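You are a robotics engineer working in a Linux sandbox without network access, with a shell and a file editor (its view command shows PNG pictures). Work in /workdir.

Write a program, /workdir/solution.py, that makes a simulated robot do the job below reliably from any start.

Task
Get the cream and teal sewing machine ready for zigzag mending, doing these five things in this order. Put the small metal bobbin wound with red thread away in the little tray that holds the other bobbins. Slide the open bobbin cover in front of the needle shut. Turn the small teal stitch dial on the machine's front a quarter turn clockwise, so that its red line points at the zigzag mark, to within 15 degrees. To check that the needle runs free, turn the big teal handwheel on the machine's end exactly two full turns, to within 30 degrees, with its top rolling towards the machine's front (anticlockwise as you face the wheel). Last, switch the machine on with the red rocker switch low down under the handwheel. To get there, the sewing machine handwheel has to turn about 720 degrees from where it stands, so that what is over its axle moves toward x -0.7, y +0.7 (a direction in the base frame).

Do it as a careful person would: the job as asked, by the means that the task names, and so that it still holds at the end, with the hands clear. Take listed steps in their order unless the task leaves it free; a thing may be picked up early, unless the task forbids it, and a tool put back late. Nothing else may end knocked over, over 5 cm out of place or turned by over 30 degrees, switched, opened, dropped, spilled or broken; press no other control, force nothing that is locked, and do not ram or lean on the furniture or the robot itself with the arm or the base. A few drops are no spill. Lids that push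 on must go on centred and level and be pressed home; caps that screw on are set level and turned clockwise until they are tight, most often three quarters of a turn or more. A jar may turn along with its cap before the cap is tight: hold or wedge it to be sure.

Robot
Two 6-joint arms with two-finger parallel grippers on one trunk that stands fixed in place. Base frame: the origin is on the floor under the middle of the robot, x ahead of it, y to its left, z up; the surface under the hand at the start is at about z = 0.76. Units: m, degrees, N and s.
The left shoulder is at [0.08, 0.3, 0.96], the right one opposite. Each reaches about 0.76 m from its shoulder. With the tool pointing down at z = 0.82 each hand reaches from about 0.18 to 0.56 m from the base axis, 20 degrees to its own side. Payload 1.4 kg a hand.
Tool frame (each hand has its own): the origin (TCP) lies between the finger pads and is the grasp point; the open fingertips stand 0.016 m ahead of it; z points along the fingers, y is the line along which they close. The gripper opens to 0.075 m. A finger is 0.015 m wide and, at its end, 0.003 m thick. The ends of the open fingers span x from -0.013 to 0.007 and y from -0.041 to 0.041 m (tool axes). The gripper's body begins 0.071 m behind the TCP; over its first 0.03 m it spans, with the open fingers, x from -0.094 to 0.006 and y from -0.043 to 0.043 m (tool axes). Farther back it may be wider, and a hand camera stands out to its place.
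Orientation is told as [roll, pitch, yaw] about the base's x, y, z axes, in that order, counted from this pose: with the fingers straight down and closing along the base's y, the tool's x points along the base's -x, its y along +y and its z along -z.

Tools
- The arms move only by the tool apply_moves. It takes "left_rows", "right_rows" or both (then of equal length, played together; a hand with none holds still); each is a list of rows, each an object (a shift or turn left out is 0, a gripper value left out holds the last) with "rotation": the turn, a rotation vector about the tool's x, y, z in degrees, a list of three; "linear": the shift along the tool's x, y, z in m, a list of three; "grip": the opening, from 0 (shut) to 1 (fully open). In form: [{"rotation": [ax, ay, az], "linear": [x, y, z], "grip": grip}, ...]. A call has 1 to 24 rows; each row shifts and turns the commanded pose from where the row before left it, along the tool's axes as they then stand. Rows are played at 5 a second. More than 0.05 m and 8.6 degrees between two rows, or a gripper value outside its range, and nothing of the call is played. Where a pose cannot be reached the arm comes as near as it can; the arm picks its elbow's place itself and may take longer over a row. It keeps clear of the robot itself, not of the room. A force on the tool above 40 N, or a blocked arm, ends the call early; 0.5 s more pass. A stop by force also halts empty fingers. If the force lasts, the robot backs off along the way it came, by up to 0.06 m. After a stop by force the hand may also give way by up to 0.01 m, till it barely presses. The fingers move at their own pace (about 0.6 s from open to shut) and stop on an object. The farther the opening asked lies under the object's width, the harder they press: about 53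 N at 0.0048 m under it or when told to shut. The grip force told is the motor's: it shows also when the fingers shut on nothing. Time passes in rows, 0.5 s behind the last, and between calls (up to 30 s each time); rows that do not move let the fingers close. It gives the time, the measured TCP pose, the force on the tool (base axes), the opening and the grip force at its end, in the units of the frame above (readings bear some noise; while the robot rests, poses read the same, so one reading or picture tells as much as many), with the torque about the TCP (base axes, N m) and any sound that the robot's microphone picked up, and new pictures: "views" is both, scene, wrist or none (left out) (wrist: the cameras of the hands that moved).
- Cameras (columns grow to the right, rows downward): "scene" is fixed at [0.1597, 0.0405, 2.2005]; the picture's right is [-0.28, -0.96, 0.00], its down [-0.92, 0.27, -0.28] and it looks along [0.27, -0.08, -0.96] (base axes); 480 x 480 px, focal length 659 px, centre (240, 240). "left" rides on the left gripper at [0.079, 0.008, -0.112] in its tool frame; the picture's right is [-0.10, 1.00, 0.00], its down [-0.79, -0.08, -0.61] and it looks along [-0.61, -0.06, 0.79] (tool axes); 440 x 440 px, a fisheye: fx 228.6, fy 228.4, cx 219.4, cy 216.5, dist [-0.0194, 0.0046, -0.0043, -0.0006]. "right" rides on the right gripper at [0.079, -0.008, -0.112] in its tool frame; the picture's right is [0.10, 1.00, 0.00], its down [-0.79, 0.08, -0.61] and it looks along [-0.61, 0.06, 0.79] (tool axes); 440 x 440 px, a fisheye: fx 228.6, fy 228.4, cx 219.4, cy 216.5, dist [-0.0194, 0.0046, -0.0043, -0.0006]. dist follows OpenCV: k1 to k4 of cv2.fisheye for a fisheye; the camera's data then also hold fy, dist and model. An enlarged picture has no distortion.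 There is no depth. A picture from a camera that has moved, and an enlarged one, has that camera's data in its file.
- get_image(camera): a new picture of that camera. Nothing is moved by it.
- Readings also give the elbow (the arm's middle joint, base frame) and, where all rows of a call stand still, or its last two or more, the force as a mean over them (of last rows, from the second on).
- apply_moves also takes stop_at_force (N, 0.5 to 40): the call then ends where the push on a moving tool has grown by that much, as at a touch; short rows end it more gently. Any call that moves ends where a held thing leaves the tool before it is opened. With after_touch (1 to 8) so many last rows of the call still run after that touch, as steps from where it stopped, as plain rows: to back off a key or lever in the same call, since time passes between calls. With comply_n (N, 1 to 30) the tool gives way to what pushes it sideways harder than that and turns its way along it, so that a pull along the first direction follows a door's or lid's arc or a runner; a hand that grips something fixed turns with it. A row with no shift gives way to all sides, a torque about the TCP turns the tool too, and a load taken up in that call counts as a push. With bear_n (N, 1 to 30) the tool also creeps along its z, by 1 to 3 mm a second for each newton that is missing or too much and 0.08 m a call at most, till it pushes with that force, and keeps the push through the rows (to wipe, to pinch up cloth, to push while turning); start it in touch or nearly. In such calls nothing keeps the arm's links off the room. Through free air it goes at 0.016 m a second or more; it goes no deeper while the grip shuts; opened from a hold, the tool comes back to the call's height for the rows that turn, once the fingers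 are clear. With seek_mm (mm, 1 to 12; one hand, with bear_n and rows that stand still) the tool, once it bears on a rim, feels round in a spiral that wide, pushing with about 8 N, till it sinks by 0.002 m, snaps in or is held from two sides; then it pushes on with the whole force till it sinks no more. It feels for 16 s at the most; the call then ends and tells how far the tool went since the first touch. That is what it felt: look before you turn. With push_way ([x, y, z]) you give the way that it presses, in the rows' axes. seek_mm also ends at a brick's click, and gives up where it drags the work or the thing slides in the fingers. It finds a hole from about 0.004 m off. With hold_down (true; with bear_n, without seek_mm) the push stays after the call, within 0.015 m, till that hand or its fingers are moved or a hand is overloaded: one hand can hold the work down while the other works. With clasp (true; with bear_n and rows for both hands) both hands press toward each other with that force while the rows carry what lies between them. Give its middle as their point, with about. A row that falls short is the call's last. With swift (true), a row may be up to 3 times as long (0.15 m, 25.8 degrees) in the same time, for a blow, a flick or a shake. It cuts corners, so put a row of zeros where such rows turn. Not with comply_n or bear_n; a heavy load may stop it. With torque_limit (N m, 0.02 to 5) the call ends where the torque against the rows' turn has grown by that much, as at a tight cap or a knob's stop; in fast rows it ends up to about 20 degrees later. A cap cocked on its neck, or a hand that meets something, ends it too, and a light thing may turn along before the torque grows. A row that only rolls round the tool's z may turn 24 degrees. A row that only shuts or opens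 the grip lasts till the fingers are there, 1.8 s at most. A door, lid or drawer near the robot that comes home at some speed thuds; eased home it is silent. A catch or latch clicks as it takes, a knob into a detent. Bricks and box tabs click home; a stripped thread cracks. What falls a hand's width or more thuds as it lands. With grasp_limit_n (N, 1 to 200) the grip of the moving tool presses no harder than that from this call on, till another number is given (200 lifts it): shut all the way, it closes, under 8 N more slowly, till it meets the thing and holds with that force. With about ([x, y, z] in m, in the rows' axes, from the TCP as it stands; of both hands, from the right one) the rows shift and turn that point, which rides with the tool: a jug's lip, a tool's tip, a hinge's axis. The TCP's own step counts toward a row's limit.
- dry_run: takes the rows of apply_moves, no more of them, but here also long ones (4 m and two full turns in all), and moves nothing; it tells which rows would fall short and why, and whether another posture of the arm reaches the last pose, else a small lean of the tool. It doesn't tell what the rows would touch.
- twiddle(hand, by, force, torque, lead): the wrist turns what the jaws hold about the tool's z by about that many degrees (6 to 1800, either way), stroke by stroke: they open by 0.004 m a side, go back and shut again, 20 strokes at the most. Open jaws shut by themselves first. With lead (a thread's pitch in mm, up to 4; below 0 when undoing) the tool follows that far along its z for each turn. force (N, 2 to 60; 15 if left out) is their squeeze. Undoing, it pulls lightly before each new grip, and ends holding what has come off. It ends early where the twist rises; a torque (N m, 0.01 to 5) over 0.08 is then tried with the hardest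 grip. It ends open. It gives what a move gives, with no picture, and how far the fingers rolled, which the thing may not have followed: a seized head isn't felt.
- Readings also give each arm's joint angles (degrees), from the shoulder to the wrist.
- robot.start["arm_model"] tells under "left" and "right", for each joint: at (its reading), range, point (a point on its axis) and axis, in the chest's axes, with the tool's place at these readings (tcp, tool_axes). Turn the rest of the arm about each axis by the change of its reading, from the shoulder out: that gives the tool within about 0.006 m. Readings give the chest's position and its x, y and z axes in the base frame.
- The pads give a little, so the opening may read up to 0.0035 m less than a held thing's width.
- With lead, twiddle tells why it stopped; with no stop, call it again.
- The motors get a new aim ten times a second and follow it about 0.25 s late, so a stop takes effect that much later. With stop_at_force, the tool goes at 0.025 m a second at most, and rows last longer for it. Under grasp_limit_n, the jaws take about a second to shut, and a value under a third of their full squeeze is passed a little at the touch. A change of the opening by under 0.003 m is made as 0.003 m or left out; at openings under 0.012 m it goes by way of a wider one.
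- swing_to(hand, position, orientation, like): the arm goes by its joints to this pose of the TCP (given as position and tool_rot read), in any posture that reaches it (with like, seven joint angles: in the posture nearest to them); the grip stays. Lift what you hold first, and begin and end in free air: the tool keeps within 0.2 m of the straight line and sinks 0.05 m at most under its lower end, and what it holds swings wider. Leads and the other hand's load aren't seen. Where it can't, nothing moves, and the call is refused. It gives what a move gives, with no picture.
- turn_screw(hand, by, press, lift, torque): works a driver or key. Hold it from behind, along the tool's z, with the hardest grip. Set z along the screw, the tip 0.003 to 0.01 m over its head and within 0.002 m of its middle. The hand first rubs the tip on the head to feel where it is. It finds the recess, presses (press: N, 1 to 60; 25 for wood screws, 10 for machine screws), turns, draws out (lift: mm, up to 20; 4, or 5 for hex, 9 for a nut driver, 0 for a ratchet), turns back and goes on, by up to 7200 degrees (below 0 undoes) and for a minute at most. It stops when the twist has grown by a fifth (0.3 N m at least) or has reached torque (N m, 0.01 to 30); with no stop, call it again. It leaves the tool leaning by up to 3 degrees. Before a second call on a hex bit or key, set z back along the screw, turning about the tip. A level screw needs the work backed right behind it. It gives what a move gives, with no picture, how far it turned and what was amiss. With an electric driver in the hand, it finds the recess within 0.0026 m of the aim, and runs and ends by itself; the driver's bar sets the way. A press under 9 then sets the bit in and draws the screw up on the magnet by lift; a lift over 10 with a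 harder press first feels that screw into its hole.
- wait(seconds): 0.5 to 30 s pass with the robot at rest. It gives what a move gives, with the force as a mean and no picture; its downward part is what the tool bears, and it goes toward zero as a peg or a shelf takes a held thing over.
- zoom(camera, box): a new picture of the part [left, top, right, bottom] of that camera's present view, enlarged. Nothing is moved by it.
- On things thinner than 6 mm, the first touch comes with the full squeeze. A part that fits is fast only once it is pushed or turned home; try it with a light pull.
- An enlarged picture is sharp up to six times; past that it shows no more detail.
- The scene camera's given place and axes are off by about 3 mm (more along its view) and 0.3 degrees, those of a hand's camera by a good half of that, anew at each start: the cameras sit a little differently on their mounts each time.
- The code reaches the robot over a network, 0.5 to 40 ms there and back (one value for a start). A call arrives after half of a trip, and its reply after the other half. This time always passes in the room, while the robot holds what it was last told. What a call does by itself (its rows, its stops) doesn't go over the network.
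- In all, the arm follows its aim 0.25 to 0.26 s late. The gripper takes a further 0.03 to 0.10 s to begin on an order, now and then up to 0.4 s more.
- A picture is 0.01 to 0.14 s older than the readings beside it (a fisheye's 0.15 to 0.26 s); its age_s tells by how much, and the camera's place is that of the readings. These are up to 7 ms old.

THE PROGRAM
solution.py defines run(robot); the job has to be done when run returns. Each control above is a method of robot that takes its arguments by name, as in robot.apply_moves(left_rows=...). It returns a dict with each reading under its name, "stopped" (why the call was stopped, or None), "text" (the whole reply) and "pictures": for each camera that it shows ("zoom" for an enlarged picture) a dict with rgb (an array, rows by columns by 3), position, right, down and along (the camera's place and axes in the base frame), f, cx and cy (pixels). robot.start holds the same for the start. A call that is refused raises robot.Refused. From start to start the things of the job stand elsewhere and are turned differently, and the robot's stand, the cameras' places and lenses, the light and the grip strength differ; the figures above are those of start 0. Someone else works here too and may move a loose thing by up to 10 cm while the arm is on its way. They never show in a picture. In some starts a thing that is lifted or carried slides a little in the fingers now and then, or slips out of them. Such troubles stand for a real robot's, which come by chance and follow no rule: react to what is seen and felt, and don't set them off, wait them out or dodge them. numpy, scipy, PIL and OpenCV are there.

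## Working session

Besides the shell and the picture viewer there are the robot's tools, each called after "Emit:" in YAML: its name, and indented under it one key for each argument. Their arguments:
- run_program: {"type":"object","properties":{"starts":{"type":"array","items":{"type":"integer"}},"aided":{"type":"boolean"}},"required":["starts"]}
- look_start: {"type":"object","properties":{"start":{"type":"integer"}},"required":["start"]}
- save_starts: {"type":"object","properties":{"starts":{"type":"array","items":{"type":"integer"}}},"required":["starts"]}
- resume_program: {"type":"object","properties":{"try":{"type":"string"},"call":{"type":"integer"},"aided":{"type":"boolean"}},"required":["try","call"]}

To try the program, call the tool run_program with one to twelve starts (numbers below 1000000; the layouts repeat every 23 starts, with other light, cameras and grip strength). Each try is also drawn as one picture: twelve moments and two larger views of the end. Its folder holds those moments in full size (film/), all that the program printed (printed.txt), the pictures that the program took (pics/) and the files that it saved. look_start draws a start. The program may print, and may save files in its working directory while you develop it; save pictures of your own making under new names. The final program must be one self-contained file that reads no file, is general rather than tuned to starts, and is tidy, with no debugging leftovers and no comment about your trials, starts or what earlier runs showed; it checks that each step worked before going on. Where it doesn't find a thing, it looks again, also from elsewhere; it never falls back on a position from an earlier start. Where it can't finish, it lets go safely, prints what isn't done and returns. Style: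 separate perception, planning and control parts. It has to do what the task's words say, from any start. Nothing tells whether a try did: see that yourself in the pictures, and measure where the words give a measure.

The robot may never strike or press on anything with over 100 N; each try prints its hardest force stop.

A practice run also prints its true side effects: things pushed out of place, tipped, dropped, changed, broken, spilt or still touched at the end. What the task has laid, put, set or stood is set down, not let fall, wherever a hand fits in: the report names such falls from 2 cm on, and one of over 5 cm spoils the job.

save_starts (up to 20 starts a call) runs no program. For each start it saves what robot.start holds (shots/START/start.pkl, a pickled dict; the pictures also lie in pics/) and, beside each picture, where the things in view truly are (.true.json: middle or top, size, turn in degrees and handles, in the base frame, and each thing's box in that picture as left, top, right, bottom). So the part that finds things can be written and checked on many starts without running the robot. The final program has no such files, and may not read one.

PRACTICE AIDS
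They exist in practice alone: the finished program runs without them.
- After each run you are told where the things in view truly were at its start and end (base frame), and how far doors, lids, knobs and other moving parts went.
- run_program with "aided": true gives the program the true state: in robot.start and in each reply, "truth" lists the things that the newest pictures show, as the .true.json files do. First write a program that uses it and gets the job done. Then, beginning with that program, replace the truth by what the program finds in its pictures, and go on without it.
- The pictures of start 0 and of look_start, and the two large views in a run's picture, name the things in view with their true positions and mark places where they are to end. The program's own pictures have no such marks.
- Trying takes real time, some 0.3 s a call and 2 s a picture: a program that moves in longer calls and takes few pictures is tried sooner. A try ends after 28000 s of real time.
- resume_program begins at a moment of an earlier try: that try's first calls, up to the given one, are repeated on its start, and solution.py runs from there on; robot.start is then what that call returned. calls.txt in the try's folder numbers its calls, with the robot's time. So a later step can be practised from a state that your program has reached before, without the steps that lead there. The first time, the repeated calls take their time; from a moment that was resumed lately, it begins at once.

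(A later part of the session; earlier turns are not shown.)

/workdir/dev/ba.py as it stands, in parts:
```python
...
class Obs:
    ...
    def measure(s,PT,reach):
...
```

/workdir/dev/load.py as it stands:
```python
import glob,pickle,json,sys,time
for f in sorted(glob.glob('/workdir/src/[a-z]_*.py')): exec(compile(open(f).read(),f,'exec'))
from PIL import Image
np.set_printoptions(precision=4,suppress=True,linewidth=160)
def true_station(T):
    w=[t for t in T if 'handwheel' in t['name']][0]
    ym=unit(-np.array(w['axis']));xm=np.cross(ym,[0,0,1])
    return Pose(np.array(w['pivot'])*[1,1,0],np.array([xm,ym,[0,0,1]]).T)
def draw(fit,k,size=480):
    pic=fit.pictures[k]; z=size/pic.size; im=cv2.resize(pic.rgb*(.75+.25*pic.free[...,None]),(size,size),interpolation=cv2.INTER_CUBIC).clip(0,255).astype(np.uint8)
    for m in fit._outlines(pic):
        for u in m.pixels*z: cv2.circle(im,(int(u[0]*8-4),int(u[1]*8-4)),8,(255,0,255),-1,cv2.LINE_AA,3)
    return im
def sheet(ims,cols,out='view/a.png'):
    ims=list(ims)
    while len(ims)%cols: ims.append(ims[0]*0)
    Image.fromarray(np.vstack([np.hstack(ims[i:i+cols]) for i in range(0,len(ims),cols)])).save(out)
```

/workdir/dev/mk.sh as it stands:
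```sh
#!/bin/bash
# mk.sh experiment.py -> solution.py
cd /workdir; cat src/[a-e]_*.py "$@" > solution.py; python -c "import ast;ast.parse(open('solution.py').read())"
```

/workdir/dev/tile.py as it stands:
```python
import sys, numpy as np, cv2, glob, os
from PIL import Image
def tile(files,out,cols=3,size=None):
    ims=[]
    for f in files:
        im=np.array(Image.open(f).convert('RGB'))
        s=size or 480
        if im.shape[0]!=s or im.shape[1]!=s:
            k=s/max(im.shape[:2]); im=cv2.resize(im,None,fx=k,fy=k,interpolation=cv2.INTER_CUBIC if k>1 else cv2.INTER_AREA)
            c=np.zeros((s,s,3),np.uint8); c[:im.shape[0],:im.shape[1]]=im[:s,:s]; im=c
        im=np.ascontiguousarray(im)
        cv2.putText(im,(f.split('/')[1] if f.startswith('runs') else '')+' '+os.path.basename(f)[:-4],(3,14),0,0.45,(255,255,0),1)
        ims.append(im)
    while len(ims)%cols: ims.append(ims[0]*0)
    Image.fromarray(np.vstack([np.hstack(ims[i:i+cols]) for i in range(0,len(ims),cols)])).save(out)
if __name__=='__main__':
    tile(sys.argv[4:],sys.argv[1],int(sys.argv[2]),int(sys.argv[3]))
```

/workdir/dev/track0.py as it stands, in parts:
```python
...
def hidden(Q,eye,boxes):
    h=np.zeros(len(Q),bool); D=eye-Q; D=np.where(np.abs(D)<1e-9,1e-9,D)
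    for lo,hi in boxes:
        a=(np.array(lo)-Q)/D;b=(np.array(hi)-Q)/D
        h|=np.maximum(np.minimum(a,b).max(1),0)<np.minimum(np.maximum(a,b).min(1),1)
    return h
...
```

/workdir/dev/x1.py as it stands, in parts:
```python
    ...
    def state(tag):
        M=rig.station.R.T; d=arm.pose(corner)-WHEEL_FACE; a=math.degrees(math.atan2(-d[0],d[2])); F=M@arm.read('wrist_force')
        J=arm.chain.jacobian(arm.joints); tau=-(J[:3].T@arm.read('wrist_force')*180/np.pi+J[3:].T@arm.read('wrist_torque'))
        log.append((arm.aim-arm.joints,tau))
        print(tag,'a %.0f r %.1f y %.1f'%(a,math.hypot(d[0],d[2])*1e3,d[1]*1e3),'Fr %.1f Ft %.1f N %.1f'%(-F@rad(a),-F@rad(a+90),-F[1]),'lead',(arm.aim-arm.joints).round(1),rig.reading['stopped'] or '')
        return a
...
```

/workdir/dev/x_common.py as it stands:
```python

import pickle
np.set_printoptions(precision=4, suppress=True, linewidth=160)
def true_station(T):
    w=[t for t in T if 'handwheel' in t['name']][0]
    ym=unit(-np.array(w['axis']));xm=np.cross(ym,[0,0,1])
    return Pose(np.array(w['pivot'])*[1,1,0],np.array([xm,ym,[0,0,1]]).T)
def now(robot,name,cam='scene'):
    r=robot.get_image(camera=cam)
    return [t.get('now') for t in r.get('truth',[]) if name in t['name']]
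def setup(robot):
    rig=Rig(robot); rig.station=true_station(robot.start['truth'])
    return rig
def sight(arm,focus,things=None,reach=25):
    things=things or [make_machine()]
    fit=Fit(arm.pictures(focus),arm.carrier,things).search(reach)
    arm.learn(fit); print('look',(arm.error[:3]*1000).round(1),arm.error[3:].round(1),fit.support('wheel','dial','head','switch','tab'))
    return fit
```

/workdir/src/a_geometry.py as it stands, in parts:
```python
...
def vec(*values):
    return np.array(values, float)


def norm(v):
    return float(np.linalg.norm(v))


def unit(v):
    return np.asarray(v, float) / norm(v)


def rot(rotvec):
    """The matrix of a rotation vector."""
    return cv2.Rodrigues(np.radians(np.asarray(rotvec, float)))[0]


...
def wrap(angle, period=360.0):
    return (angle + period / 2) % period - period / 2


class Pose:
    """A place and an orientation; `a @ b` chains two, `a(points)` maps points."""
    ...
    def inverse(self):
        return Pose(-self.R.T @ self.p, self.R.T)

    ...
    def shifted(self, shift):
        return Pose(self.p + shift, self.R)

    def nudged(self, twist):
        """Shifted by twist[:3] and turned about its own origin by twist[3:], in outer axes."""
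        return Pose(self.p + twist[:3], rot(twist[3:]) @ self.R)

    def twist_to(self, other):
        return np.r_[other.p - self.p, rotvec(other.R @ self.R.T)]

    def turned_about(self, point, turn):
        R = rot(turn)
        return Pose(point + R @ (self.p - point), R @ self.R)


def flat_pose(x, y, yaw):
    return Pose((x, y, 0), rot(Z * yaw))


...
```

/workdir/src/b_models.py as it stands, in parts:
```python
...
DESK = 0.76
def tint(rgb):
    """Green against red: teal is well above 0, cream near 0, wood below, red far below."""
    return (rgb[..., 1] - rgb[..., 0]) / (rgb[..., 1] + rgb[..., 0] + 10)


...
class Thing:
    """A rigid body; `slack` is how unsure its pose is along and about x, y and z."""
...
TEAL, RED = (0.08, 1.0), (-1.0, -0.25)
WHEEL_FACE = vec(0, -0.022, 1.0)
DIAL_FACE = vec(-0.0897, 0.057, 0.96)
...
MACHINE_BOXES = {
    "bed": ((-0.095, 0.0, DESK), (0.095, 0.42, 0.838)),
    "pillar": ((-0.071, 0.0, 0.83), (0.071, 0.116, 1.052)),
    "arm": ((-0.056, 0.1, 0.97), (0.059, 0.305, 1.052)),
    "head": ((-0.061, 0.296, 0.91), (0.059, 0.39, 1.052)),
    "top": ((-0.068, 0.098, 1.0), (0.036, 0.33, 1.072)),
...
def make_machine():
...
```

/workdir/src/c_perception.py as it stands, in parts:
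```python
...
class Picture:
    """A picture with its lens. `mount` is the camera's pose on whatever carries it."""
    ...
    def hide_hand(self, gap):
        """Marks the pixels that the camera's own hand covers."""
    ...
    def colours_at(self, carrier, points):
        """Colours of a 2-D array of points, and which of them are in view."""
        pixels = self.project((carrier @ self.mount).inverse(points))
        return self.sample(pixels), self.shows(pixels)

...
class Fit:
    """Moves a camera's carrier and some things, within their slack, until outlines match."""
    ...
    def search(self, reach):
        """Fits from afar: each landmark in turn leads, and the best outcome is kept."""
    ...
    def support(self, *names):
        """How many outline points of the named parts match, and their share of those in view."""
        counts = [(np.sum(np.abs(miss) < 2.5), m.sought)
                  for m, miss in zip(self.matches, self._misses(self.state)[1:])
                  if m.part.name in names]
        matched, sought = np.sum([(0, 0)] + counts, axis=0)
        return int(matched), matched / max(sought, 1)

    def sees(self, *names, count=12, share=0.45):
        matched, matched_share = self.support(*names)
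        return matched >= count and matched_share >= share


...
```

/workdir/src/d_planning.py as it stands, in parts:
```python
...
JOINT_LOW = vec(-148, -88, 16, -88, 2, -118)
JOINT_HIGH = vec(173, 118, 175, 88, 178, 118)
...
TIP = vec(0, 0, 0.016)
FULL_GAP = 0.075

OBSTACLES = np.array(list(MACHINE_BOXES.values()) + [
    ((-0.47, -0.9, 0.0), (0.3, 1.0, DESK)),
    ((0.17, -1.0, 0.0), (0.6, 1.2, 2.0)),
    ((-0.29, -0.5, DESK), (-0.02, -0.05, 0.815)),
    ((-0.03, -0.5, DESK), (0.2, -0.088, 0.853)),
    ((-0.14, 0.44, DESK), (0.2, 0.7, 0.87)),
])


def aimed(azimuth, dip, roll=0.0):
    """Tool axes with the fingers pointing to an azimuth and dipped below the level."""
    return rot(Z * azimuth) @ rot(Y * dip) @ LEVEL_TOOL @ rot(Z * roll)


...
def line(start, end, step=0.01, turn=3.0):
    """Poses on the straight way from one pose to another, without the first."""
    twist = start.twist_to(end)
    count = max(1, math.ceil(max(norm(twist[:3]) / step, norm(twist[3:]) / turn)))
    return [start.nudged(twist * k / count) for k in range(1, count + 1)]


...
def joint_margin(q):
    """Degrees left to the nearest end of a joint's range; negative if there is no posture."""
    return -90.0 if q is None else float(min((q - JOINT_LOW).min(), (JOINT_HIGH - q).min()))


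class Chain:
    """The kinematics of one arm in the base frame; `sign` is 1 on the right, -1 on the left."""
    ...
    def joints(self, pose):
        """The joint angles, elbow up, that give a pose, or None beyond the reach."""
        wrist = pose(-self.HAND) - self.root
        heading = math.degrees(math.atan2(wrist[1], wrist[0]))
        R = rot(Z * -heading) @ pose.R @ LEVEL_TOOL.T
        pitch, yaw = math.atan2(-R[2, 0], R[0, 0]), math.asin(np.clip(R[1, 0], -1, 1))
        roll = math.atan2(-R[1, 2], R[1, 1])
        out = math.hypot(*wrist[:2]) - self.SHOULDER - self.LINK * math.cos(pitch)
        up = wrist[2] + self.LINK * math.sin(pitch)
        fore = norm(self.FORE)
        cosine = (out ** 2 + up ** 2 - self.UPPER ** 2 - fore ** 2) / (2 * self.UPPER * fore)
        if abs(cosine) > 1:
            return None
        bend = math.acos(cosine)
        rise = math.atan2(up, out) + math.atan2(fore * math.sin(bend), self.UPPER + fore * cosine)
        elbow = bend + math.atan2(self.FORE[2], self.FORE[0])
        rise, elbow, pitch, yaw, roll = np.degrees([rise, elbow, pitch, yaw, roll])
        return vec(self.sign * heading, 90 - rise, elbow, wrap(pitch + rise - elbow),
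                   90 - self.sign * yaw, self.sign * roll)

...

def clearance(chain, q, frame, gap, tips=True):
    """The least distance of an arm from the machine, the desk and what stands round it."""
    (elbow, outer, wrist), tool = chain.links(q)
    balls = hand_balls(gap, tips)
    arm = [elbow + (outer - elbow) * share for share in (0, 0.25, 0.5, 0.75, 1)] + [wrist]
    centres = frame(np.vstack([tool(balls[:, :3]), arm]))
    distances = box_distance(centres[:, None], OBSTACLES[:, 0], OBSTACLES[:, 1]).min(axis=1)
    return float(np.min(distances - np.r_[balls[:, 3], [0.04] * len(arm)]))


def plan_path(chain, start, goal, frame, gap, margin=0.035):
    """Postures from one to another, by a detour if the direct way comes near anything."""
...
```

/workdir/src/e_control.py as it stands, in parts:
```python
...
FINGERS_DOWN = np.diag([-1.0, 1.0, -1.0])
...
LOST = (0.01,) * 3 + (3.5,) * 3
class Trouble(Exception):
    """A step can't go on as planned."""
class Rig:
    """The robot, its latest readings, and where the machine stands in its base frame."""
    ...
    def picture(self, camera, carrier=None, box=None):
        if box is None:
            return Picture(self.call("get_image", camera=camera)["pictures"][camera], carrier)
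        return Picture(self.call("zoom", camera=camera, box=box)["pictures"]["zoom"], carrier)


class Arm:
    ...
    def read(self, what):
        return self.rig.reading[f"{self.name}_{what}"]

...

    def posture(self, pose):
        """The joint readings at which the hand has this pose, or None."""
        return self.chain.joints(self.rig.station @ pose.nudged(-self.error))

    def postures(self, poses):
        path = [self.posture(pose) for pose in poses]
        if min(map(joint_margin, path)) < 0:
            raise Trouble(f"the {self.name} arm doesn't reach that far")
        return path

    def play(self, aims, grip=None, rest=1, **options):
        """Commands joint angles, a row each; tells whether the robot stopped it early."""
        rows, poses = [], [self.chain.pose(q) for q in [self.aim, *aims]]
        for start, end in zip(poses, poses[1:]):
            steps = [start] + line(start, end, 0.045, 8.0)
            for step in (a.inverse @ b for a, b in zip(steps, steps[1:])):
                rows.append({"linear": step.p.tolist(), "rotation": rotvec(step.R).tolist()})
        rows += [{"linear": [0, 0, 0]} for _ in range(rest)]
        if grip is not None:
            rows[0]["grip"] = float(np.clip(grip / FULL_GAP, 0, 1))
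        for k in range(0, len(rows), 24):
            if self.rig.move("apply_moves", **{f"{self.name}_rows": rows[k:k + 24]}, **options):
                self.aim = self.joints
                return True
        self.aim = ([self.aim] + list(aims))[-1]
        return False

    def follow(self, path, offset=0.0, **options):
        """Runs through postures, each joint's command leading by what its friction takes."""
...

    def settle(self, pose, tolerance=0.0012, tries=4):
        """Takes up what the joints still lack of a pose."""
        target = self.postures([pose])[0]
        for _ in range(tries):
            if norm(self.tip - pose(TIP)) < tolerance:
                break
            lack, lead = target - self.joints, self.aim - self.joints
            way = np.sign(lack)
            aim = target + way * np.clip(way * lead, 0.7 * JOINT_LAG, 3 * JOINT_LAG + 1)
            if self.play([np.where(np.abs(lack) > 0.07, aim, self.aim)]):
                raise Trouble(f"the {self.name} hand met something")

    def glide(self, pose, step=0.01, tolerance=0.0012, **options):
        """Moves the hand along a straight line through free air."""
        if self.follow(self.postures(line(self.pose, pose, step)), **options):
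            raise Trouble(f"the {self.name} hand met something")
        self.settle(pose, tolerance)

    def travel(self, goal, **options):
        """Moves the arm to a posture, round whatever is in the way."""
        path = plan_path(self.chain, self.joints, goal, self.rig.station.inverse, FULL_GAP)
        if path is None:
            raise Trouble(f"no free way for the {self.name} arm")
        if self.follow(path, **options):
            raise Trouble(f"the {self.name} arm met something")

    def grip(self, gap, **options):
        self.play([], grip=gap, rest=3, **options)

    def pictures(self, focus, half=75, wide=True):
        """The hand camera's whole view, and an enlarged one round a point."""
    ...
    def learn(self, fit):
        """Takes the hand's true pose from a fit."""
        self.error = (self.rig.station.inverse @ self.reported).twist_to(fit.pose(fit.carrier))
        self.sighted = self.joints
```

```bash
cd /workdir; cat > dev/t_wheelreach.py <<'E'
exec(open('/workdir/dev/load.py').read())
STANDS=[(0.58,-0.226,-45),(0.651,-0.156,-45),(0.62,0,0),(0.72,-0.05,0),(0.67,0.05,0),(0.67,-0.15,0),(0.77,-0.05,0),(0.72,0,0),(0.72,-0.1,0),(0.67,-0.05,0)]
c=Chain(1)
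OBSTACLES=np.delete(OBSTACLES,5,0)
def grip(t,a):
    R=aimed(90-abs(t),0,90 if t>=0 else -90); G=vec(-.002,0,.004)
    ymax=max((R@(vec(x,0,z)-G))[1] for x,z in((.006,.016),(-.006,.016)))
    P=Pose(vec(0,-.004-ymax,1.0)-R@G,R)
    return P.turned_about(WHEEL_FACE,-Y*a)
for st in STANDS:
    S=flat_pose(*st); out=[]
    for t in (-30,-20,-10,0,10,20,30,40,50,60,70,80):
        A=np.arange(-180,181,5); good=[]
        for a in A:
            q=c.joints(S@grip(t,a)); good.append(joint_margin(q)>8 and clearance(c,q,S.inverse,.075,False)>.008)
        best=(0,0,0); i=0
        for g,it in itertools.groupby(good):
            n=len(list(it))
            if g and n>best[0]: best=(n,A[i],A[i+n-1])
            i+=n
        out.append(f'{t}:[{best[1]},{best[2]}]' if best[0] else '')
    print(st,' '.join(out))
E
python dev/t_wheelreach.py
```

```text
(0.58, -0.226, -45) -30:[-160,10] -20:[-180,10] -10:[-180,20] 0:[-15,180] 10:[-20,80] 20:[-25,25] 30:[-25,15] 40:[-25,10] 50:[-25,5] 60:[-20,5] 70:[-15,5] 80:[-10,5]
(0.651, -0.156, -45) -30:[-135,20] -20:[-180,20] -10:[-180,20] 0:[-15,180] 10:[-20,180] 20:[-25,50] 30:[-25,30] 40:[-20,20] 50:[-20,15] 60:[-15,10] 70:[-15,10] 80:[-10,10]
(0.62, 0, 0) -30:[-65,25] -20:[-70,35] -10:[-85,30] 0:[40,180] 10:[-35,105] 20:[-55,65] 30:[-70,40] 40:[-65,30] 50:[-65,25] 60:[-60,20] 70:[-60,15] 80:[-50,15]
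(0.72, -0.05, 0) -30:[-35,45] -20:[-30,40] -10:[-20,30]     40:[-20,30] 50:[-30,40] 60:[-35,40] 70:[-35,35] 80:[-35,30]
(0.67, 0.05, 0) -30:[-45,40] -20:[-45,35] -10:[-50,30] 0:[135,180]   30:[-30,40] 40:[-40,50] 50:[-40,50] 60:[-40,35] 70:[-40,30] 80:[-35,25]
(0.67, -0.15, 0) -30:[-50,20] -20:[-50,25]    20:[-20,25] 30:[-35,45] 40:[-45,30] 50:[-50,25] 60:[-50,20] 70:[-55,15] 80:[-55,15]
(0.77, -0.05, 0) -30:[-10,15]         60:[-10,20] 70:[-20,25] 80:[-20,25]
(0.72, 0, 0) -30:[-30,40] -20:[-30,35] -10:[-10,20]     40:[-15,25] 50:[-25,35] 60:[-30,40] 70:[-30,35] 80:[-30,35]
(0.72, -0.1, 0) -30:[-35,45] -20:[-30,40] -10:[-20,30]     40:[-25,30] 50:[-35,40] 60:[-35,40] 70:[-40,30] 80:[-40,25]
(0.67, -0.05, 0) -30:[-55,30] -20:[-55,45] -10:[-55,45]   20:[-25,35] 30:[-40,50] 40:[-45,40] 50:[-50,30] 60:[-50,25] 70:[-50,20] 80:[-50,20]
```

```bash
cd /workdir; python - <<'E'
import re
p='src/d_planning.py'; s=open(p).read()
s=s.replace('''OBSTACLES = np.array(list(MACHINE_BOXES.values()) + [
    ((-0.47, -0.9, 0.0), (0.3, 1.0, DESK)),
    ((0.17, -1.0, 0.0), (0.6, 1.2, 2.0)),
    ((-0.29, -0.5, DESK), (-0.02, -0.05, 0.815)),
    ((-0.03, -0.5, DESK), (0.2, -0.088, 0.853)),
    ((-0.14, 0.44, DESK), (0.2, 0.7, 0.87)),
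])
''','''CAMERA, SIGHT_LINE = vec(0.079, 0, -0.112), unit((-0.31, 0, 0.95))

OBSTACLES = {
    **MACHINE_BOXES,
    "desk": ((-0.47, -0.9, 0.0), (0.3, 1.0, DESK)),
    "wall": ((0.17, -1.0, 0.0), (0.6, 1.2, 2.0)),
    "spools": ((-0.29, -0.5, DESK), (-0.02, -0.05, 0.815)),
    "clothes": ((-0.03, -0.5, DESK), (0.2, -0.088, 0.853)),
    "far end": ((-0.14, 0.44, DESK), (0.2, 0.7, 0.87)),
}
''').replace("FULL_GAP = 0.075\n\n","FULL_GAP = 0.075\n")
s=s.replace('''def clearance(chain, q, frame, gap, tips=True):
    """The least distance of an arm from the machine, the desk and what stands round it."""
''','''def clearance(chain, q, frame, gap=FULL_GAP, tips=True, but=None):
    """The least distance of an arm from the machine, the desk and what stands round it."""
    boxes = np.array([box for name, box in OBSTACLES.items() if name != but])
''').replace("OBSTACLES[:, 0], OBSTACLES[:, 1]","boxes[:, 0], boxes[:, 1]")
s+='''

def strain(arm, poses, room, **hand):
    """What it costs to work near the joints' ends or nearer than `room` to anything."""
    postures = [arm.chain.joints(arm.rig.station @ pose) for pose in poses]
    margin = min(map(joint_margin, postures))
    if margin < 4:
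        return np.inf
    least = min(clearance(arm.chain, q, arm.rig.station.inverse, **hand) for q in postures)
    if least < 0.2 * room:
        return np.inf
    elbow = min(q[2] for q in postures) - JOINT_LOW[2]
    return 60 * (max(0, 1 - margin / 15) ** 2 + max(0, 1 - elbow / 30) ** 2
                 + 2 * max(0, 1 - least / room) ** 2)


def ranked(options, cost):
    """The options of finite cost, the cheapest first."""
    costs = [cost(option) for option in options]
    return [options[k] for k in np.argsort(costs) if np.isfinite(costs[k])]


def viewpoints(arm, focus, facing, distance=0.2):
    """Hand poses from which the camera sees a point from about one side, the best first."""
    def view(R):
        return Pose(focus - R @ (CAMERA + distance * SIGHT_LINE), R)

    def cost(pose):
        slant = math.degrees(math.acos(np.clip(-facing @ pose.R @ SIGHT_LINE, -1, 1)))
        q = arm.chain.joints(arm.rig.station @ pose)
        if slant > 55 or q is None:
            return np.inf
        return slant + 0.1 * np.abs(q - arm.joints).max() + strain(arm, [pose], 0.05)

    turns = itertools.product(range(-60, 91, 15), range(-15, 91, 15), range(-90, 91, 45))
    distinct = []
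    for pose in ranked([view(aimed(*turn)) for turn in turns], cost):
        if all(norm(other.twist_to(pose)[3:]) > 28 for other in distinct):
            distinct.append(pose)
    return distinct[:4]


@dataclass
class WheelGrip:
    """A pinch across the handwheel's rim, and the angles between which it can be turned."""
    tilt: float
    first: float = 0.0
    last: float = 0.0

    def pose(self, angle, back=0.0):
        R = aimed(90 - abs(self.tilt), 0, math.copysign(90, self.tilt))
        pad = vec(-0.002, 0, 0.004)
        ahead = max(Y @ R @ (TIP + X * x - pad) for x in (-0.006, 0.006))
        centre = vec(0, -0.005 - ahead, WHEEL_FACE[2])
        return Pose(centre - R @ (pad + Z * back), R).turned_about(centre, -Y * angle)


def wheel_grips(arm):
    """Ways to pinch the handwheel, those with long strokes and a good view first."""
    grips, angles = [], range(-120, 121, 5)
    for tilt in (-30, -20, -10, 0, 10, 20, 30, 40, 50, 60, 70):
        grip = WheelGrip(tilt)
        easy = [strain(arm, [grip.pose(angle)], 0.02, tips=False, but="wheel") < 48
                for angle in angles]
        for fine, run in itertools.groupby(zip(easy, angles), key=lambda pair: pair[0]):
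            run = [angle for _, angle in run]
            spare = max(0, run[-1] - run[0] - 90) / 2
            if fine and len(run) > 4:
                grips.append(WheelGrip(tilt, run[0] + spare, run[-1] - spare))
    return ranked(grips, lambda grip: grip.first - grip.last + 0.3 * abs(grip.tilt))
'''
open(p,'w').write(s)
p='src/c_perception.py'; s=open(p).read()
s+='''

def mark_angle(picture, carrier, face, axis, radii):
    """How far a teal knob's mark is turned from the top about the axis, or None if hidden."""
    angles = np.arange(360)
    spokes = np.array([rot(axis * angle) @ Z for angle in angles])
    points = face + np.linspace(*radii, 6)[:, None, None] * spokes
    colours, seen = picture.colours_at(carrier, points)
    cue = tint(colours)
    teal = np.median(cue[seen]) if seen.mean() > 0.4 else 0
    if teal < TEAL[0]:
        return None
    pale = np.median(np.where(seen & (colours.max(axis=-1) > 60), 1 - cue / teal, 0), axis=0)
    peak = np.argmax(pale)
    offsets = wrap(angles - peak)
    marked = pale > 0.5 * pale[peak]
    if pale[peak] < 0.45 or np.any(marked & (np.abs(offsets) > 30)):
        return None
    return float(wrap(peak + np.average(offsets[marked], weights=pale[marked])))
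'''
open(p,'w').write(s)
E
cat > dev/t_wheelreach.py <<'E'
exec(open('/workdir/dev/load.py').read())
exec(open('/workdir/dev/fake.py').read())
for st in STANDS:
    rig=fake(st); t=time.time(); g=wheel_grips(rig.right); t1=time.time(); v=viewpoints(rig.right,WHEEL_FACE,-Y)
    print(st,[(a.tilt,a.first,a.last) for a in g[:5]],round(t1-t,1),round(time.time()-t1,1)); print('    ',[angles_of(p.R) for p in v])
for d in sorted(glob.glob('runs/006_*')):
    D=pickle.load(open(d+'/log.pkl','rb')); S=Pose(D['o'],D['M'])
    for L in D['log'][-5:]:
        r=L['r']; h=L['cam']; rep=Pose(r[h+'_position'],Rotation.from_euler('xyz',r[h+'_tool_rot'],degrees=True).as_matrix()@FINGERS_DOWN)
        P=[Picture(c,rep) for c in L['pics']]
        for p in P: p.hide_hand(.075)
        f=Fit(P,Thing([],S.inverse@rep,LOST),[make_machine()]).search(25); C=f.pose(f.carrier)
        print(h,mark_angle(P[1],C,WHEEL_FACE,-Y,(.021,.029)),mark_angle(P[1],C,DIAL_FACE,X,(.008,.014)))
E
cat > dev/fake.py <<'E'
STANDS=[(0.58,-0.226,-45),(0.651,-0.156,-45),(0.62,0,0),(0.72,-0.05,0),(0.67,0.05,0),(0.67,-0.15,0),(0.77,-0.05,0),(0.72,0,0),(0.72,-0.1,0),(0.67,-0.05,0)]
class FR:
    start=pickle.load(open('shots/0/start.pkl','rb'))
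def fake(st):
    rig=Rig(FR); rig.station=flat_pose(*st); return rig
def angles_of(R):
    z=R[:,2]; az=math.degrees(math.atan2(z[1],z[0])); dip=math.degrees(math.asin(np.clip(-z[2],-1,1))); 
    return tuple(int(round(a)) for a in (az,dip,Pose(R=aimed(az,dip).T@R).yaw))
E
python dev/t_wheelreach.py
```

```text
(0.58, -0.226, -45) [(0, 5.0, 95.0), (-10, -92.5, -2.5), (10, 2.5, 92.5), (-20, -97.5, -7.5), (-30, -100.0, -10.0)] 0.1 0.1
     [(90, 15, 0), (75, 15, -45), (75, 0, -90), (90, 15, 45)]
(0.651, -0.156, -45) [(0, 5.0, 95.0), (-10, -92.5, -2.5), (10, 2.5, 92.5), (-20, -92.5, -2.5), (20, -27.5, 62.5)] 0.1 0.1
     [(90, 15, 0), (75, 15, -45), (75, 0, -90), (90, 15, 45)]
(0.62, 0, 0) [(-10, -67.5, 22.5), (10, -10.0, 80.0), (20, -45.0, 45.0), (-20, -57.5, 32.5), (30, -55.0, 35.0)] 0.1 0.0
     [(75, 15, -45), (75, 0, -90), (75, 15, 0), (75, 15, 45)]
(0.72, -0.05, 0) [(-30, -35.0, 45.0), (-20, -30.0, 40.0), (60, -35.0, 40.0), (50, -30.0, 40.0), (70, -35.0, 35.0)] 0.0 0.0
     [(75, 0, -90), (75, 0, -45), (45, 0, -90), (60, 15, 0)]
(0.67, 0.05, 0) [(-20, -47.5, 42.5), (-10, -50.0, 35.0), (-30, -42.5, 47.5), (40, -40.0, 50.0), (50, -40.0, 50.0)] 0.1 0.0
     [(75, 15, -45), (75, 0, -90), (75, 0, 0), (45, 0, -90)]
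(0.67, -0.15, 0) [(-20, -50.0, 30.0), (30, -35.0, 45.0), (40, -45.0, 35.0), (-10, -40.0, 30.0), (-30, -50.0, 25.0)] 0.1 0.0
     [(60, 0, -90), (60, 15, -45), (60, 15, 0), (60, 0, 45)]
(0.77, -0.05, 0) [(70, -20.0, 25.0), (60, -15.0, 20.0), (-30, -10.0, 15.0)] 0.0 0.0
     [(75, 0, -90), (60, 0, -45), (45, 0, -90), (60, 0, 0)]
(0.72, 0, 0) [(-30, -30.0, 40.0), (-20, -30.0, 35.0), (60, -30.0, 40.0), (50, -25.0, 35.0), (70, -30.0, 35.0)] 0.0 0.0
     [(75, 0, -90), (75, 0, -45), (45, 0, -90), (60, 0, 0)]
(0.72, -0.1, 0) [(-30, -35.0, 45.0), (-20, -30.0, 40.0), (50, -35.0, 40.0), (60, -35.0, 40.0), (70, -40.0, 35.0)] 0.0 0.0
     [(60, 0, -90), (60, 15, -45), (60, 0, 0), (60, 0, 45)]
(0.67, -0.05, 0) [(-10, -45.0, 45.0), (-20, -45.0, 45.0), (-30, -52.5, 37.5), (30, -40.0, 50.0), (40, -40.0, 50.0)] 0.1 0.0
     [(75, 15, -45), (75, 0, -90), (75, 0, 0), (75, 0, 45)]
left None None
left None -1.965881639202962
left None 1.5086002395153173
right 0.030581945467929472 None
right -0.8111556395358548 None
left None -2.3964439706492158
left None 1.3854091414627305
right 0.09595475953437926 None
right -0.03183326840394329 None
right None None
left None None
left None -2.410553969316652
left None 1.4412840195743115
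right 0.011335092550467607 None
right 0.6185543608375497 None
```

```bash
cd /workdir; python - <<'E'
p='src/d_planning.py'; s=open(p).read()
s=s.replace('''        """The joint angles, elbow up, that give a pose, or None beyond the reach."""''','''        """The joint angles, elbow up, that give a pose; beyond the reach, a straight elbow."""''')
s=s.replace('''        if abs(cosine) > 1:
            return None
        bend''','''        cosine = np.clip(cosine, -1, 1)
        bend''')
s=s.replace('''    """Degrees left to the nearest end of a joint's range; negative if there is no posture."""
    return -90.0 if q is None else float(min((q - JOINT_LOW).min(), (JOINT_HIGH - q).min()))''','''    """Degrees left to the nearest end of a joint's range."""
    return float(min((q - JOINT_LOW).min(), (JOINT_HIGH - q).min()))''')
s=s.replace('''        q = arm.chain.joints(arm.rig.station @ pose)
        if slant > 55 or q is None:
            return np.inf
        return slant + 0.1 * np.abs(q - arm.joints).max() + strain(arm, [pose], 0.05)''','''        way = np.abs(arm.chain.joints(arm.rig.station @ pose) - arm.joints).max()
        return np.inf if slant > 55 else slant + 0.1 * way + strain(arm, [pose], 0.05)''')
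open(p,'w').write(s)
p='src/e_control.py'; s=open(p).read()
a=s.index('    def posture(self'); b=s.index('    def play(')
s=s[:a]+'''    def posture(self, pose):
        """The joint readings at which the hand has this pose."""
        wanted = self.rig.station @ pose.nudged(-self.error)
        q = np.clip(self.chain.joints(wanted), JOINT_LOW + 1, JOINT_HIGH - 1)
        if norm(self.chain.pose(q).p - wanted.p) > 0.015:
            raise Trouble(f"the {self.name} arm doesn't reach that far")
        return q

'''+s[b:]
s=s.replace("self.postures([pose])[0]","self.posture(pose)").replace("self.follow(self.postures(line(self.pose, pose, step)), **options)","self.trace(line(self.pose, pose, step), **options)")
s=s.replace('''        if self.trace(line(self.pose, pose, step), **options):
            raise Trouble(f"the {self.name} hand met something")
''','''        self.trace(line(self.pose, pose, step), **options)
''')
s=s.replace('''    def settle(''','''    def trace(self, poses, **options):
        if self.follow([self.posture(pose) for pose in poses], **options):
            raise Trouble(f"the {self.name} hand met something")

    def settle(''')
s=s.replace('''    def travel(self, goal, **options):
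        """Moves the arm to a posture, round whatever is in the way."""
        path = plan_path(self.chain, self.joints, goal, self.rig.station.inverse, FULL_GAP)''','''    def travel(self, pose, **options):
        """Moves the hand to a pose, round whatever is in the way."""
        path = plan_path(self.chain, self.joints, self.posture(pose), self.rig.station.inverse,
                         self.gap)''')
s=s.replace("self.play([], grip=gap, rest=3, **options)","self.play([], grip=gap, **options)")
s+='''
    def sight(self, focus, names, things=(), half=75):
        """Looks at the machine and corrects the hand's pose; None if the parts aren't found."""
        carrier = self.carrier
        fit = Fit(self.pictures(focus, half), carrier, [make_machine(), *things])
        fit.search(round(30 * carrier.slack[0] / LOST[0]) + 4)
        if not fit.sees(*names):
            return None
        self.learn(fit)
        return fit

    def inspect(self, focus, facing, measure, what):
        """Looks from one place after another until a measurement comes of it."""
        for pose in viewpoints(self, focus, facing):
            self.travel(pose)
            result = measure()
            if result is not None:
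                return result
        raise Trouble(f"can't make out {what}")

    def line_up(self, pose, focus, names, things=()):
        """Settles at a pose by sight, looking again after any larger correction."""
        for _ in range(3):
            fit = self.sight(focus, names, things)
            if fit is None:
                raise Trouble(f"lost sight of the {names[0]}")
            miss = norm(self.tip - pose(TIP))
            self.glide(pose)
            if miss < 0.008:
                return fit
        raise Trouble(f"can't line up with the {names[0]}")
'''
open(p,'w').write(s)
E
cat > dev/x2.py <<'E'

class TurnHandwheel:
    """Turns the wheel in strokes, and counts its turns by the white mark."""
    title = "turn the handwheel two full turns"
    GOAL, BATCH, STAND_OFF = 720.0, 260.0, 0.055

    def __init__(self, rig):
        self.arm = rig.right
        self.mark, self.turned, self.uncounted, self.failures = None, 0.0, 0.0, 0

    def read_mark(self):
        camera = self.arm.pose(CAMERA) - WHEEL_FACE
        if -camera[1] < 0.35 * norm(camera):
            return None
        fit = self.arm.sight(WHEEL_FACE, ["wheel"])
        return fit and mark_angle(fit.pictures[-1], self.arm.pose, WHEEL_FACE, -Y, (0.021, 0.029))

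    def count(self):
        mark = None if self.mark is None else self.read_mark()
        if mark is None:
            mark = self.arm.inspect(WHEEL_FACE, -Y, self.read_mark, "the handwheel's mark")
        if self.mark is not None:
            self.turned += self.uncounted / 2 + wrap(mark - self.mark - self.uncounted / 2)
        print('count',round(self.turned,1),round(self.uncounted,1),now(self.arm.rig.robot,'wheel','right'),self.arm.rig.reading['clock'])
        self.mark, self.uncounted = mark, 0.0

    def stroke(self, grip, start, end):
        arm = self.arm
        p=arm.pose
        arm.grip(0, grasp_limit_n=25)
        print('  gap',arm.gap,((grip.pose(start).inverse(p.p))*1000).round(1),((grip.pose(start).inverse(arm.pose.p))*1000).round(1),end=' ')
        if arm.gap < 0.064:
            raise Trouble("the fingers missed the handwheel")
        before = arm.pose
        try:
            arm.trace([grip.pose(angle) for angle in sweep(start, end)])
        finally:
            self.uncounted -= before.twist_to(arm.pose)[4]
        print(round(self.uncounted),((grip.pose(end).inverse(arm.pose.p))*1000).round(1),arm.read('wrist_force'))
        arm.grip(FULL_GAP)

    def turn(self, grip, by):
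        arm, angle = self.arm, None
        strokes = math.ceil(abs(by) / (grip.last - grip.first))
        for left in range(strokes, 0, -1):
            size = np.clip((by - self.uncounted) / left, grip.first - grip.last, grip.last - grip.first)
            start = (grip.first + grip.last - size) / 2
            if angle is None:
                arm.travel(grip.pose(start, self.STAND_OFF), grip=FULL_GAP)
                arm.line_up(grip.pose(start, self.STAND_OFF), WHEEL_FACE, ["wheel"])
                arm.glide(grip.pose(start))
                print('in',(arm.error[:3]*1000).round(1),arm.error[3:].round(1)); arm.sight(WHEEL_FACE,['wheel']); print('in',(arm.error[:3]*1000).round(1),arm.error[3:].round(1))
            else:
                arm.trace([grip.pose(a) for a in sweep(angle, start)])
            angle = start + size
            self.stroke(grip, start, angle)
        arm.sight(WHEEL_FACE,['wheel']); print('out',(arm.error[:3]*1000).round(1),arm.error[3:].round(1))
        arm.glide(grip.pose(angle, self.STAND_OFF), tolerance=0.01)

    def do(self):
        grips = wheel_grips(self.arm)
        grip = grips[self.failures % len(grips)]; print(grip)
        self.count()
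        for _ in range(7):
            if abs(self.GOAL - self.turned) < 8:
                return
            self.turn(grip, np.clip(self.GOAL - self.turned, -self.BATCH, self.BATCH))
            self.count()
        raise Trouble("the handwheel doesn't follow")

def sweep(start, end, step=6.0):
    return np.linspace(start, end, math.ceil(abs(end - start) / step) + 2)[1:]

def run(robot):
    rig=setup(robot); arm=rig.right
    arm.glide(arm.pose.shifted(.08*Z),.025,.01)
    TurnHandwheel(rig).do()
E
dev/mk.sh dev/x_common.py dev/x2.py
```

```text
(no output)
```

Emit:
run_program:
  starts: [21,9]
  aided: true

```text
start 21: the program crashed; ended at 9 s after 8 calls; force stops 0; side effects: none; picture: runs/009_start21/film.png
truly, at the start (base frame, m): bobbin middle [0.443, 0.195, 0.766], turned 89.0 degrees; bobbin tray top [0.42, 0.32, 0.763], turned 180.0 degrees; sewing machine bobbin cover middle [0.543, 0.29, 0.837], slid to 0.042 (shut 0.0, open 0.042); sewing machine stitch dial middle [0.59, 0.007, 0.96], turned to 0.0 degrees (shut 0.0, open 180.0); sewing machine handwheel middle [0.67, -0.062, 1.0], turned to -0.0 degrees (shut 0.0, open 360.0); sewing machine power switch middle [0.65, -0.054, 0.805], turned to -7.0 degrees (shut -7.0, open 7.0); bobbin middle [0.369, 0.3, 0.77], turned 90.0 degrees; bobbin middle [0.403, 0.34, 0.77], turned 90.0 degrees; bobbin middle [0.437, 0.3, 0.77], turned 90.0 degrees; bobbin middle [0.369, 0.34, 0.77], turned 90.0 degrees; bobbin tray middle [0.42, 0.32, 0.766], turned 180.0 degrees; thread spool middle [0.412, -0.22, 0.786], turned -180.0 degrees; bobbin middle [0.437, 0.34, 0.77], turned 90.0 degrees; bobbin middle [0.471, 0.3, 0.77], turned 90.0 degrees; bobbin middle [0.471, 0.34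, 0.77], turned 90.0 degrees; thread spool middle [0.432, -0.17, 0.786], turned -180.0 degrees
truly, at the end (base frame, m): bobbin middle [0.443, 0.195, 0.766], turned 89.0 degrees; bobbin tray top [0.42, 0.32, 0.763], turned 180.0 degrees; sewing machine bobbin cover middle [0.543, 0.29, 0.837], slid to 0.042 (shut 0.0, open 0.042); sewing machine stitch dial middle [0.59, 0.007, 0.96], turned to 0.0 degrees (shut 0.0, open 180.0); sewing machine handwheel middle [0.67, -0.062, 1.0], turned to -0.0 degrees (shut 0.0, open 360.0); sewing machine power switch middle [0.65, -0.054, 0.805], turned to -7.0 degrees (shut -7.0, open 7.0); bobbin middle [0.369, 0.3, 0.77], turned 90.0 degrees; bobbin middle [0.403, 0.34, 0.77], turned 90.0 degrees; bobbin middle [0.437, 0.3, 0.77], turned 90.0 degrees; bobbin middle [0.369, 0.34, 0.77], turned 90.0 degrees; bobbin tray middle [0.42, 0.32, 0.766], turned 180.0 degrees; bobbin middle [0.437, 0.34, 0.77], turned 90.0 degrees; bobbin middle [0.471, 0.3, 0.77], turned 90.0 degrees; bobbin middle [0.471, 0.34, 0.77], turned 90.0 degrees; folded top middle [0.749, -0.232, 0.836], turned -84.0 degrees; sewing machine start button middle [0.612, 0.288, 0.95], slid to -0.0 (shut 0.0, open 0.002)
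truly, parts that move: sewing machine bobbin cover slides from 0 (shut) to 42 (open) mm: 42 at the start, 42 to 42 on the way, 42 at the end; sewing machine stitch dial turns from 0 (shut) to 180 (open) degrees: 0 at the start, 0 to 0 on the way, 0 at the end; sewing machine handwheel turns from 0 (shut) to 360 (open) degrees: -0 at the start, -0 to -0 on the way, -0 at the end; sewing machine power switch turns from -7 (shut) to 7 (open) degrees: -7 at the start, -7 to -7 on the way, -7 at the end; sewing machine start button slides from 0 (shut) to 2 (open) mm: -0 at the start, -0 to -0 on the way, -0 at the end
WheelGrip(tilt=-10, first=-45.0, last=45.0)
count 0.0 0.0 [-0.0] 6.8
Traceback (most recent call last):
  File "solution.py", line 1172, in run
    TurnHandwheel(rig).do()
    ~~~~~~~~~~~~~~~~~~~~~^^
  File "solution.py", line 1162, in do
    self.turn(grip, np.clip(self.GOAL - self.turned, -self.BATCH, self.BATCH))
    ~~~~~~~~~^^^^^^^^^^^^^^^^^^^^^^^^^^^^^^^^^^^^^^^^^^^^^^^^^^^^^^^^^^^^^^^^^
  File "solution.py", line 1145, in turn
    arm.line_up(grip.pose(start, self.STAND_OFF), WHEEL_FACE, ["wheel"])
    ~~~~~~~~~~~^^^^^^^^^^^^^^^^^^^^^^^^^^^^^^^^^^^^^^^^^^^^^^^^^^^^^^^^^
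  File "solution.py", line 1072, in line_up
    raise Trouble(f"lost sight of the {names[0]}")
<run_path>.Trouble: lost sight of the wheel

start 9: the program crashed; ended at 20 s after 11 calls; force stops 0; side effects: none; picture: runs/009_start9/film.png
truly, at the start (base frame, m): bobbin middle [0.544, 0.181, 0.766], turned -101.0 degrees; bobbin tray top [0.52, 0.32, 0.763], turned 180.0 degrees; sewing machine bobbin cover middle [0.643, 0.29, 0.837], slid to 0.042 (shut 0.0, open 0.042); sewing machine stitch dial middle [0.69, 0.007, 0.96], turned to 0.0 degrees (shut 0.0, open 180.0); sewing machine handwheel middle [0.77, -0.062, 1.0], turned to -0.0 degrees (shut 0.0, open 360.0); sewing machine power switch middle [0.75, -0.054, 0.805], turned to -7.0 degrees (shut -7.0, open 7.0); bobbin middle [0.469, 0.3, 0.77], turned 90.0 degrees; bobbin middle [0.469, 0.34, 0.77], turned 90.0 degrees; bobbin middle [0.503, 0.34, 0.77], turned 90.0 degrees; thread spool middle [0.512, -0.22, 0.786], turned -180.0 degrees; bobbin tray middle [0.52, 0.32, 0.766], turned 180.0 degrees; bobbin middle [0.537, 0.3, 0.77], turned 90.0 degrees; bobbin middle [0.537, 0.34, 0.77], turned 90.0 degrees; bobbin middle [0.571, 0.3, 0.77], turned 90.0 degrees; thread spool middle [0.532, -0.17, 0.786], turned -180.0 degrees; bobbin middle [0.571, 0.34, 0.77], turned 90.0 degrees
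truly, at the end (base frame, m): bobbin middle [0.544, 0.181, 0.766], turned -101.0 degrees; bobbin tray top [0.52, 0.32, 0.763], turned 180.0 degrees; sewing machine bobbin cover middle [0.643, 0.29, 0.837], slid to 0.042 (shut 0.0, open 0.042); sewing machine stitch dial middle [0.69, 0.007, 0.96], turned to 0.0 degrees (shut 0.0, open 180.0); sewing machine handwheel middle [0.77, -0.062, 1.0], turned to -0.0 degrees (shut 0.0, open 360.0); sewing machine power switch middle [0.75, -0.054, 0.805], turned to -7.0 degrees (shut -7.0, open 7.0); bobbin middle [0.469, 0.3, 0.77], turned 90.0 degrees; bobbin middle [0.469, 0.34, 0.77], turned 90.0 degrees; bobbin middle [0.503, 0.34, 0.77], turned 90.0 degrees; bobbin tray middle [0.52, 0.32, 0.766], turned 180.0 degrees; bobbin middle [0.537, 0.3, 0.77], turned 90.0 degrees; bobbin middle [0.537, 0.34, 0.77], turned 90.0 degrees; bobbin middle [0.571, 0.3, 0.77], turned 90.0 degrees; bobbin middle [0.571, 0.34, 0.77], turned 90.0 degrees; sewing machine middle [0.77, 0.16, 0.915], turned -90.0 degrees; folded top middle [0.849, -0.232, 0.836], turned -84.0 degrees
truly, parts that move: sewing machine bobbin cover slides from 0 (shut) to 42 (open) mm: 42 at the start, 42 to 42 on the way, 42 at the end; sewing machine stitch dial turns from 0 (shut) to 180 (open) degrees: 0 at the start, 0 to 0 on the way, 0 at the end; sewing machine handwheel turns from 0 (shut) to 360 (open) degrees: -0 at the start, -0 to -0 on the way, -0 at the end; sewing machine power switch turns from -7 (shut) to 7 (open) degrees: -7 at the start, -7 to -7 on the way, -7 at the end; sewing machine speed slider slides from 0 (shut) to 50 (open) mm: 0 at the start, 0 to 0 on the way, 0 at the end
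WheelGrip(tilt=70, first=-20.0, last=25.0)
count 0.0 0.0 [-0.0] 8.1
Traceback (most recent call last):
  File "solution.py", line 1172, in run
    TurnHandwheel(rig).do()
    ~~~~~~~~~~~~~~~~~~~~~^^
  File "solution.py", line 1162, in do
    self.turn(grip, np.clip(self.GOAL - self.turned, -self.BATCH, self.BATCH))
    ~~~~~~~~~^^^^^^^^^^^^^^^^^^^^^^^^^^^^^^^^^^^^^^^^^^^^^^^^^^^^^^^^^^^^^^^^^
  File "solution.py", line 1145, in turn
    arm.line_up(grip.pose(start, self.STAND_OFF), WHEEL_FACE, ["wheel"])
    ~~~~~~~~~~~^^^^^^^^^^^^^^^^^^^^^^^^^^^^^^^^^^^^^^^^^^^^^^^^^^^^^^^^^
  File "solution.py", line 1072, in line_up
    raise Trouble(f"lost sight of the {names[0]}")
<run_path>.Trouble: lost sight of the wheel
```

```bash
cd /workdir; ls runs/009_start21/pics runs/009_start9/pics | grep png; python dev/tile.py view/a.png 4 380 $(ls runs/009_start21/pics/*.png | tail -5 | grep -v 005) $(ls runs/009_start9/pics/*.png | tail -4)
```

```text
000_left.png
000_right.png
000_scene.png
004_right.png
005_zoom.png
006_right.png
008_right.png
009_zoom.png
000_left.png
000_right.png
000_scene.png
005_right.png
006_zoom.png
007_right.png
013_right.png
014_zoom.png
```

View /workdir/view/a.png

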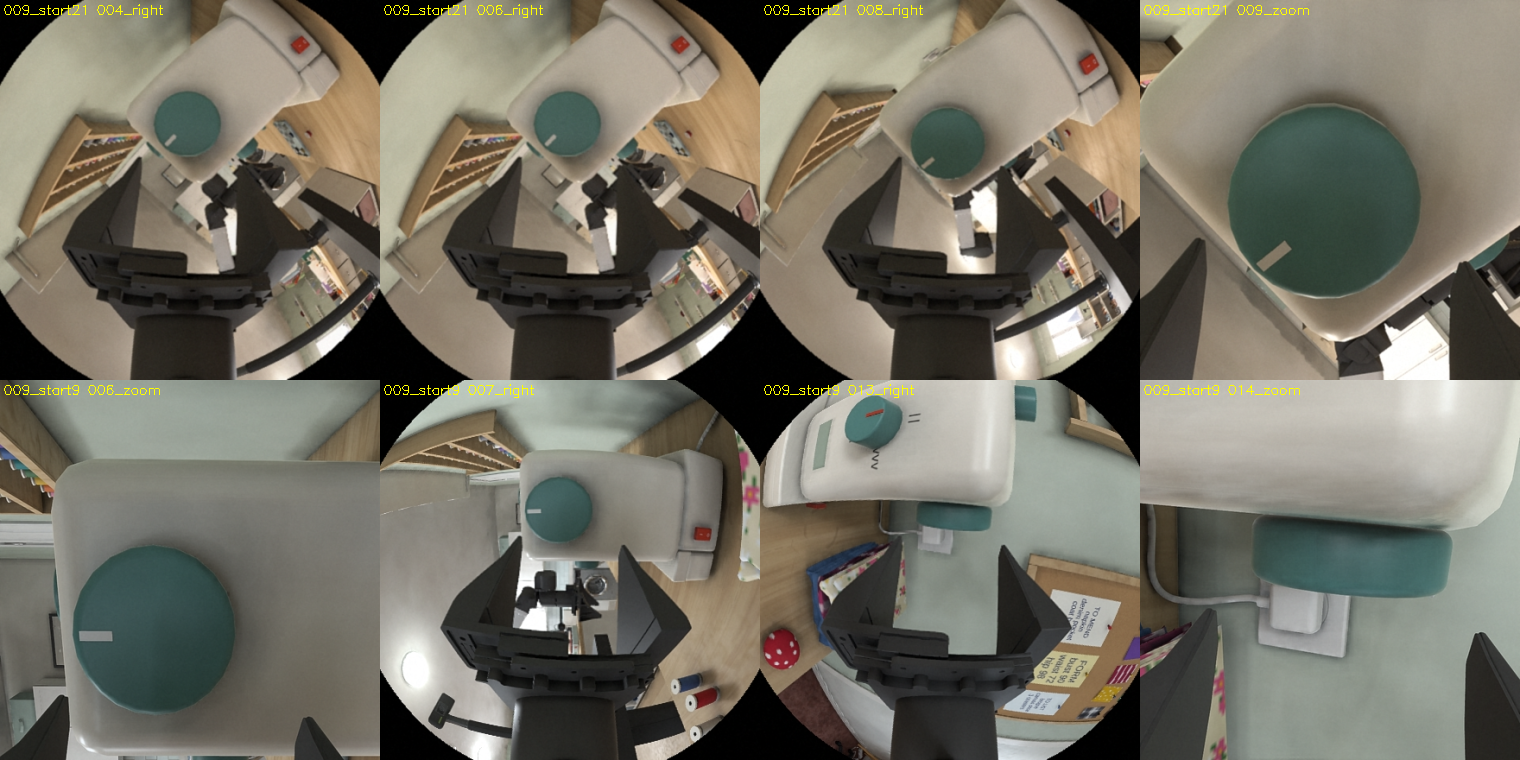

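```bash
cd /workdir; cat >> dev/x_common.py <<'E'

class Recorder:
    def __init__(s,robot): s._r=robot; s.start=robot.start; s.Refused=robot.Refused; s.log=[]
    def __getattr__(s,name):
        def f(**k):
            r=getattr(s._r,name)(**k); s.log.append((name,k,r)); return r
        return f
    def save(s):
        def small(r):
            r=dict(r); r['pictures']={n:{**p,'rgb':cv2.imencode('.png',np.asarray(p['rgb'],np.uint8))[1]} for n,p in r.get('pictures',{}).items()}; return r
        pickle.dump([('start',{},small(s.start))]+[(n,k,small(r)) for n,k,r in s.log],open('rec.pkl','wb'))
def run(robot):
    import traceback
    rec=Recorder(robot)
    try: main(rec)
    except Exception: print(traceback.format_exc()[-600:])
    finally: rec.save()
E
sed -i 's/^def run(robot)/def main(robot)/' dev/x2.py
cat > dev/replay.py <<'E'
"replay.py run_dir [src files...]: replays a recorded run; FITS holds all finished fits"
exec(open('/workdir/dev/load.py').read())
class End(BaseException): pass
class Replay:
    class Refused(Exception): pass
    def __init__(s,d):
        s.log=pickle.load(open(d+'/rec.pkl','rb')); s.k=0; s.start=s.big(s.log[0][2])
    def big(s,r):
        r=dict(r); r['pictures']={n:{**p,'rgb':cv2.imdecode(p['rgb'],1)} for n,p in r['pictures'].items()}; return r
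    def __getattr__(s,name):
        def f(**k):
            s.k+=1
            if s.k>=len(s.log) or s.log[s.k][0]!=name: print('replay ends at',s.k,name); raise End
            return s.big(s.log[s.k][2])
        return f
FITS=[]
_init=Fit.__init__
def init(self,*a,**k): _init(self,*a,**k); FITS.append(self)
Fit.__init__=init
def replay(d,fn):
    FITS.clear()
    try: fn(Replay(d))
    except End: pass
    except Trouble as t: print('trouble',t)
def summary(f):
    names=sorted({m.part.name for m in f.matches})
    return ' '.join(f'{n}:{f.support(n)[0]}/{f.support(n)[1]:.2f}' for n in names)+' state '+str(f.state.round(1))
E
dev/mk.sh dev/x_common.py dev/x2.py
```

```text
(no output)
```

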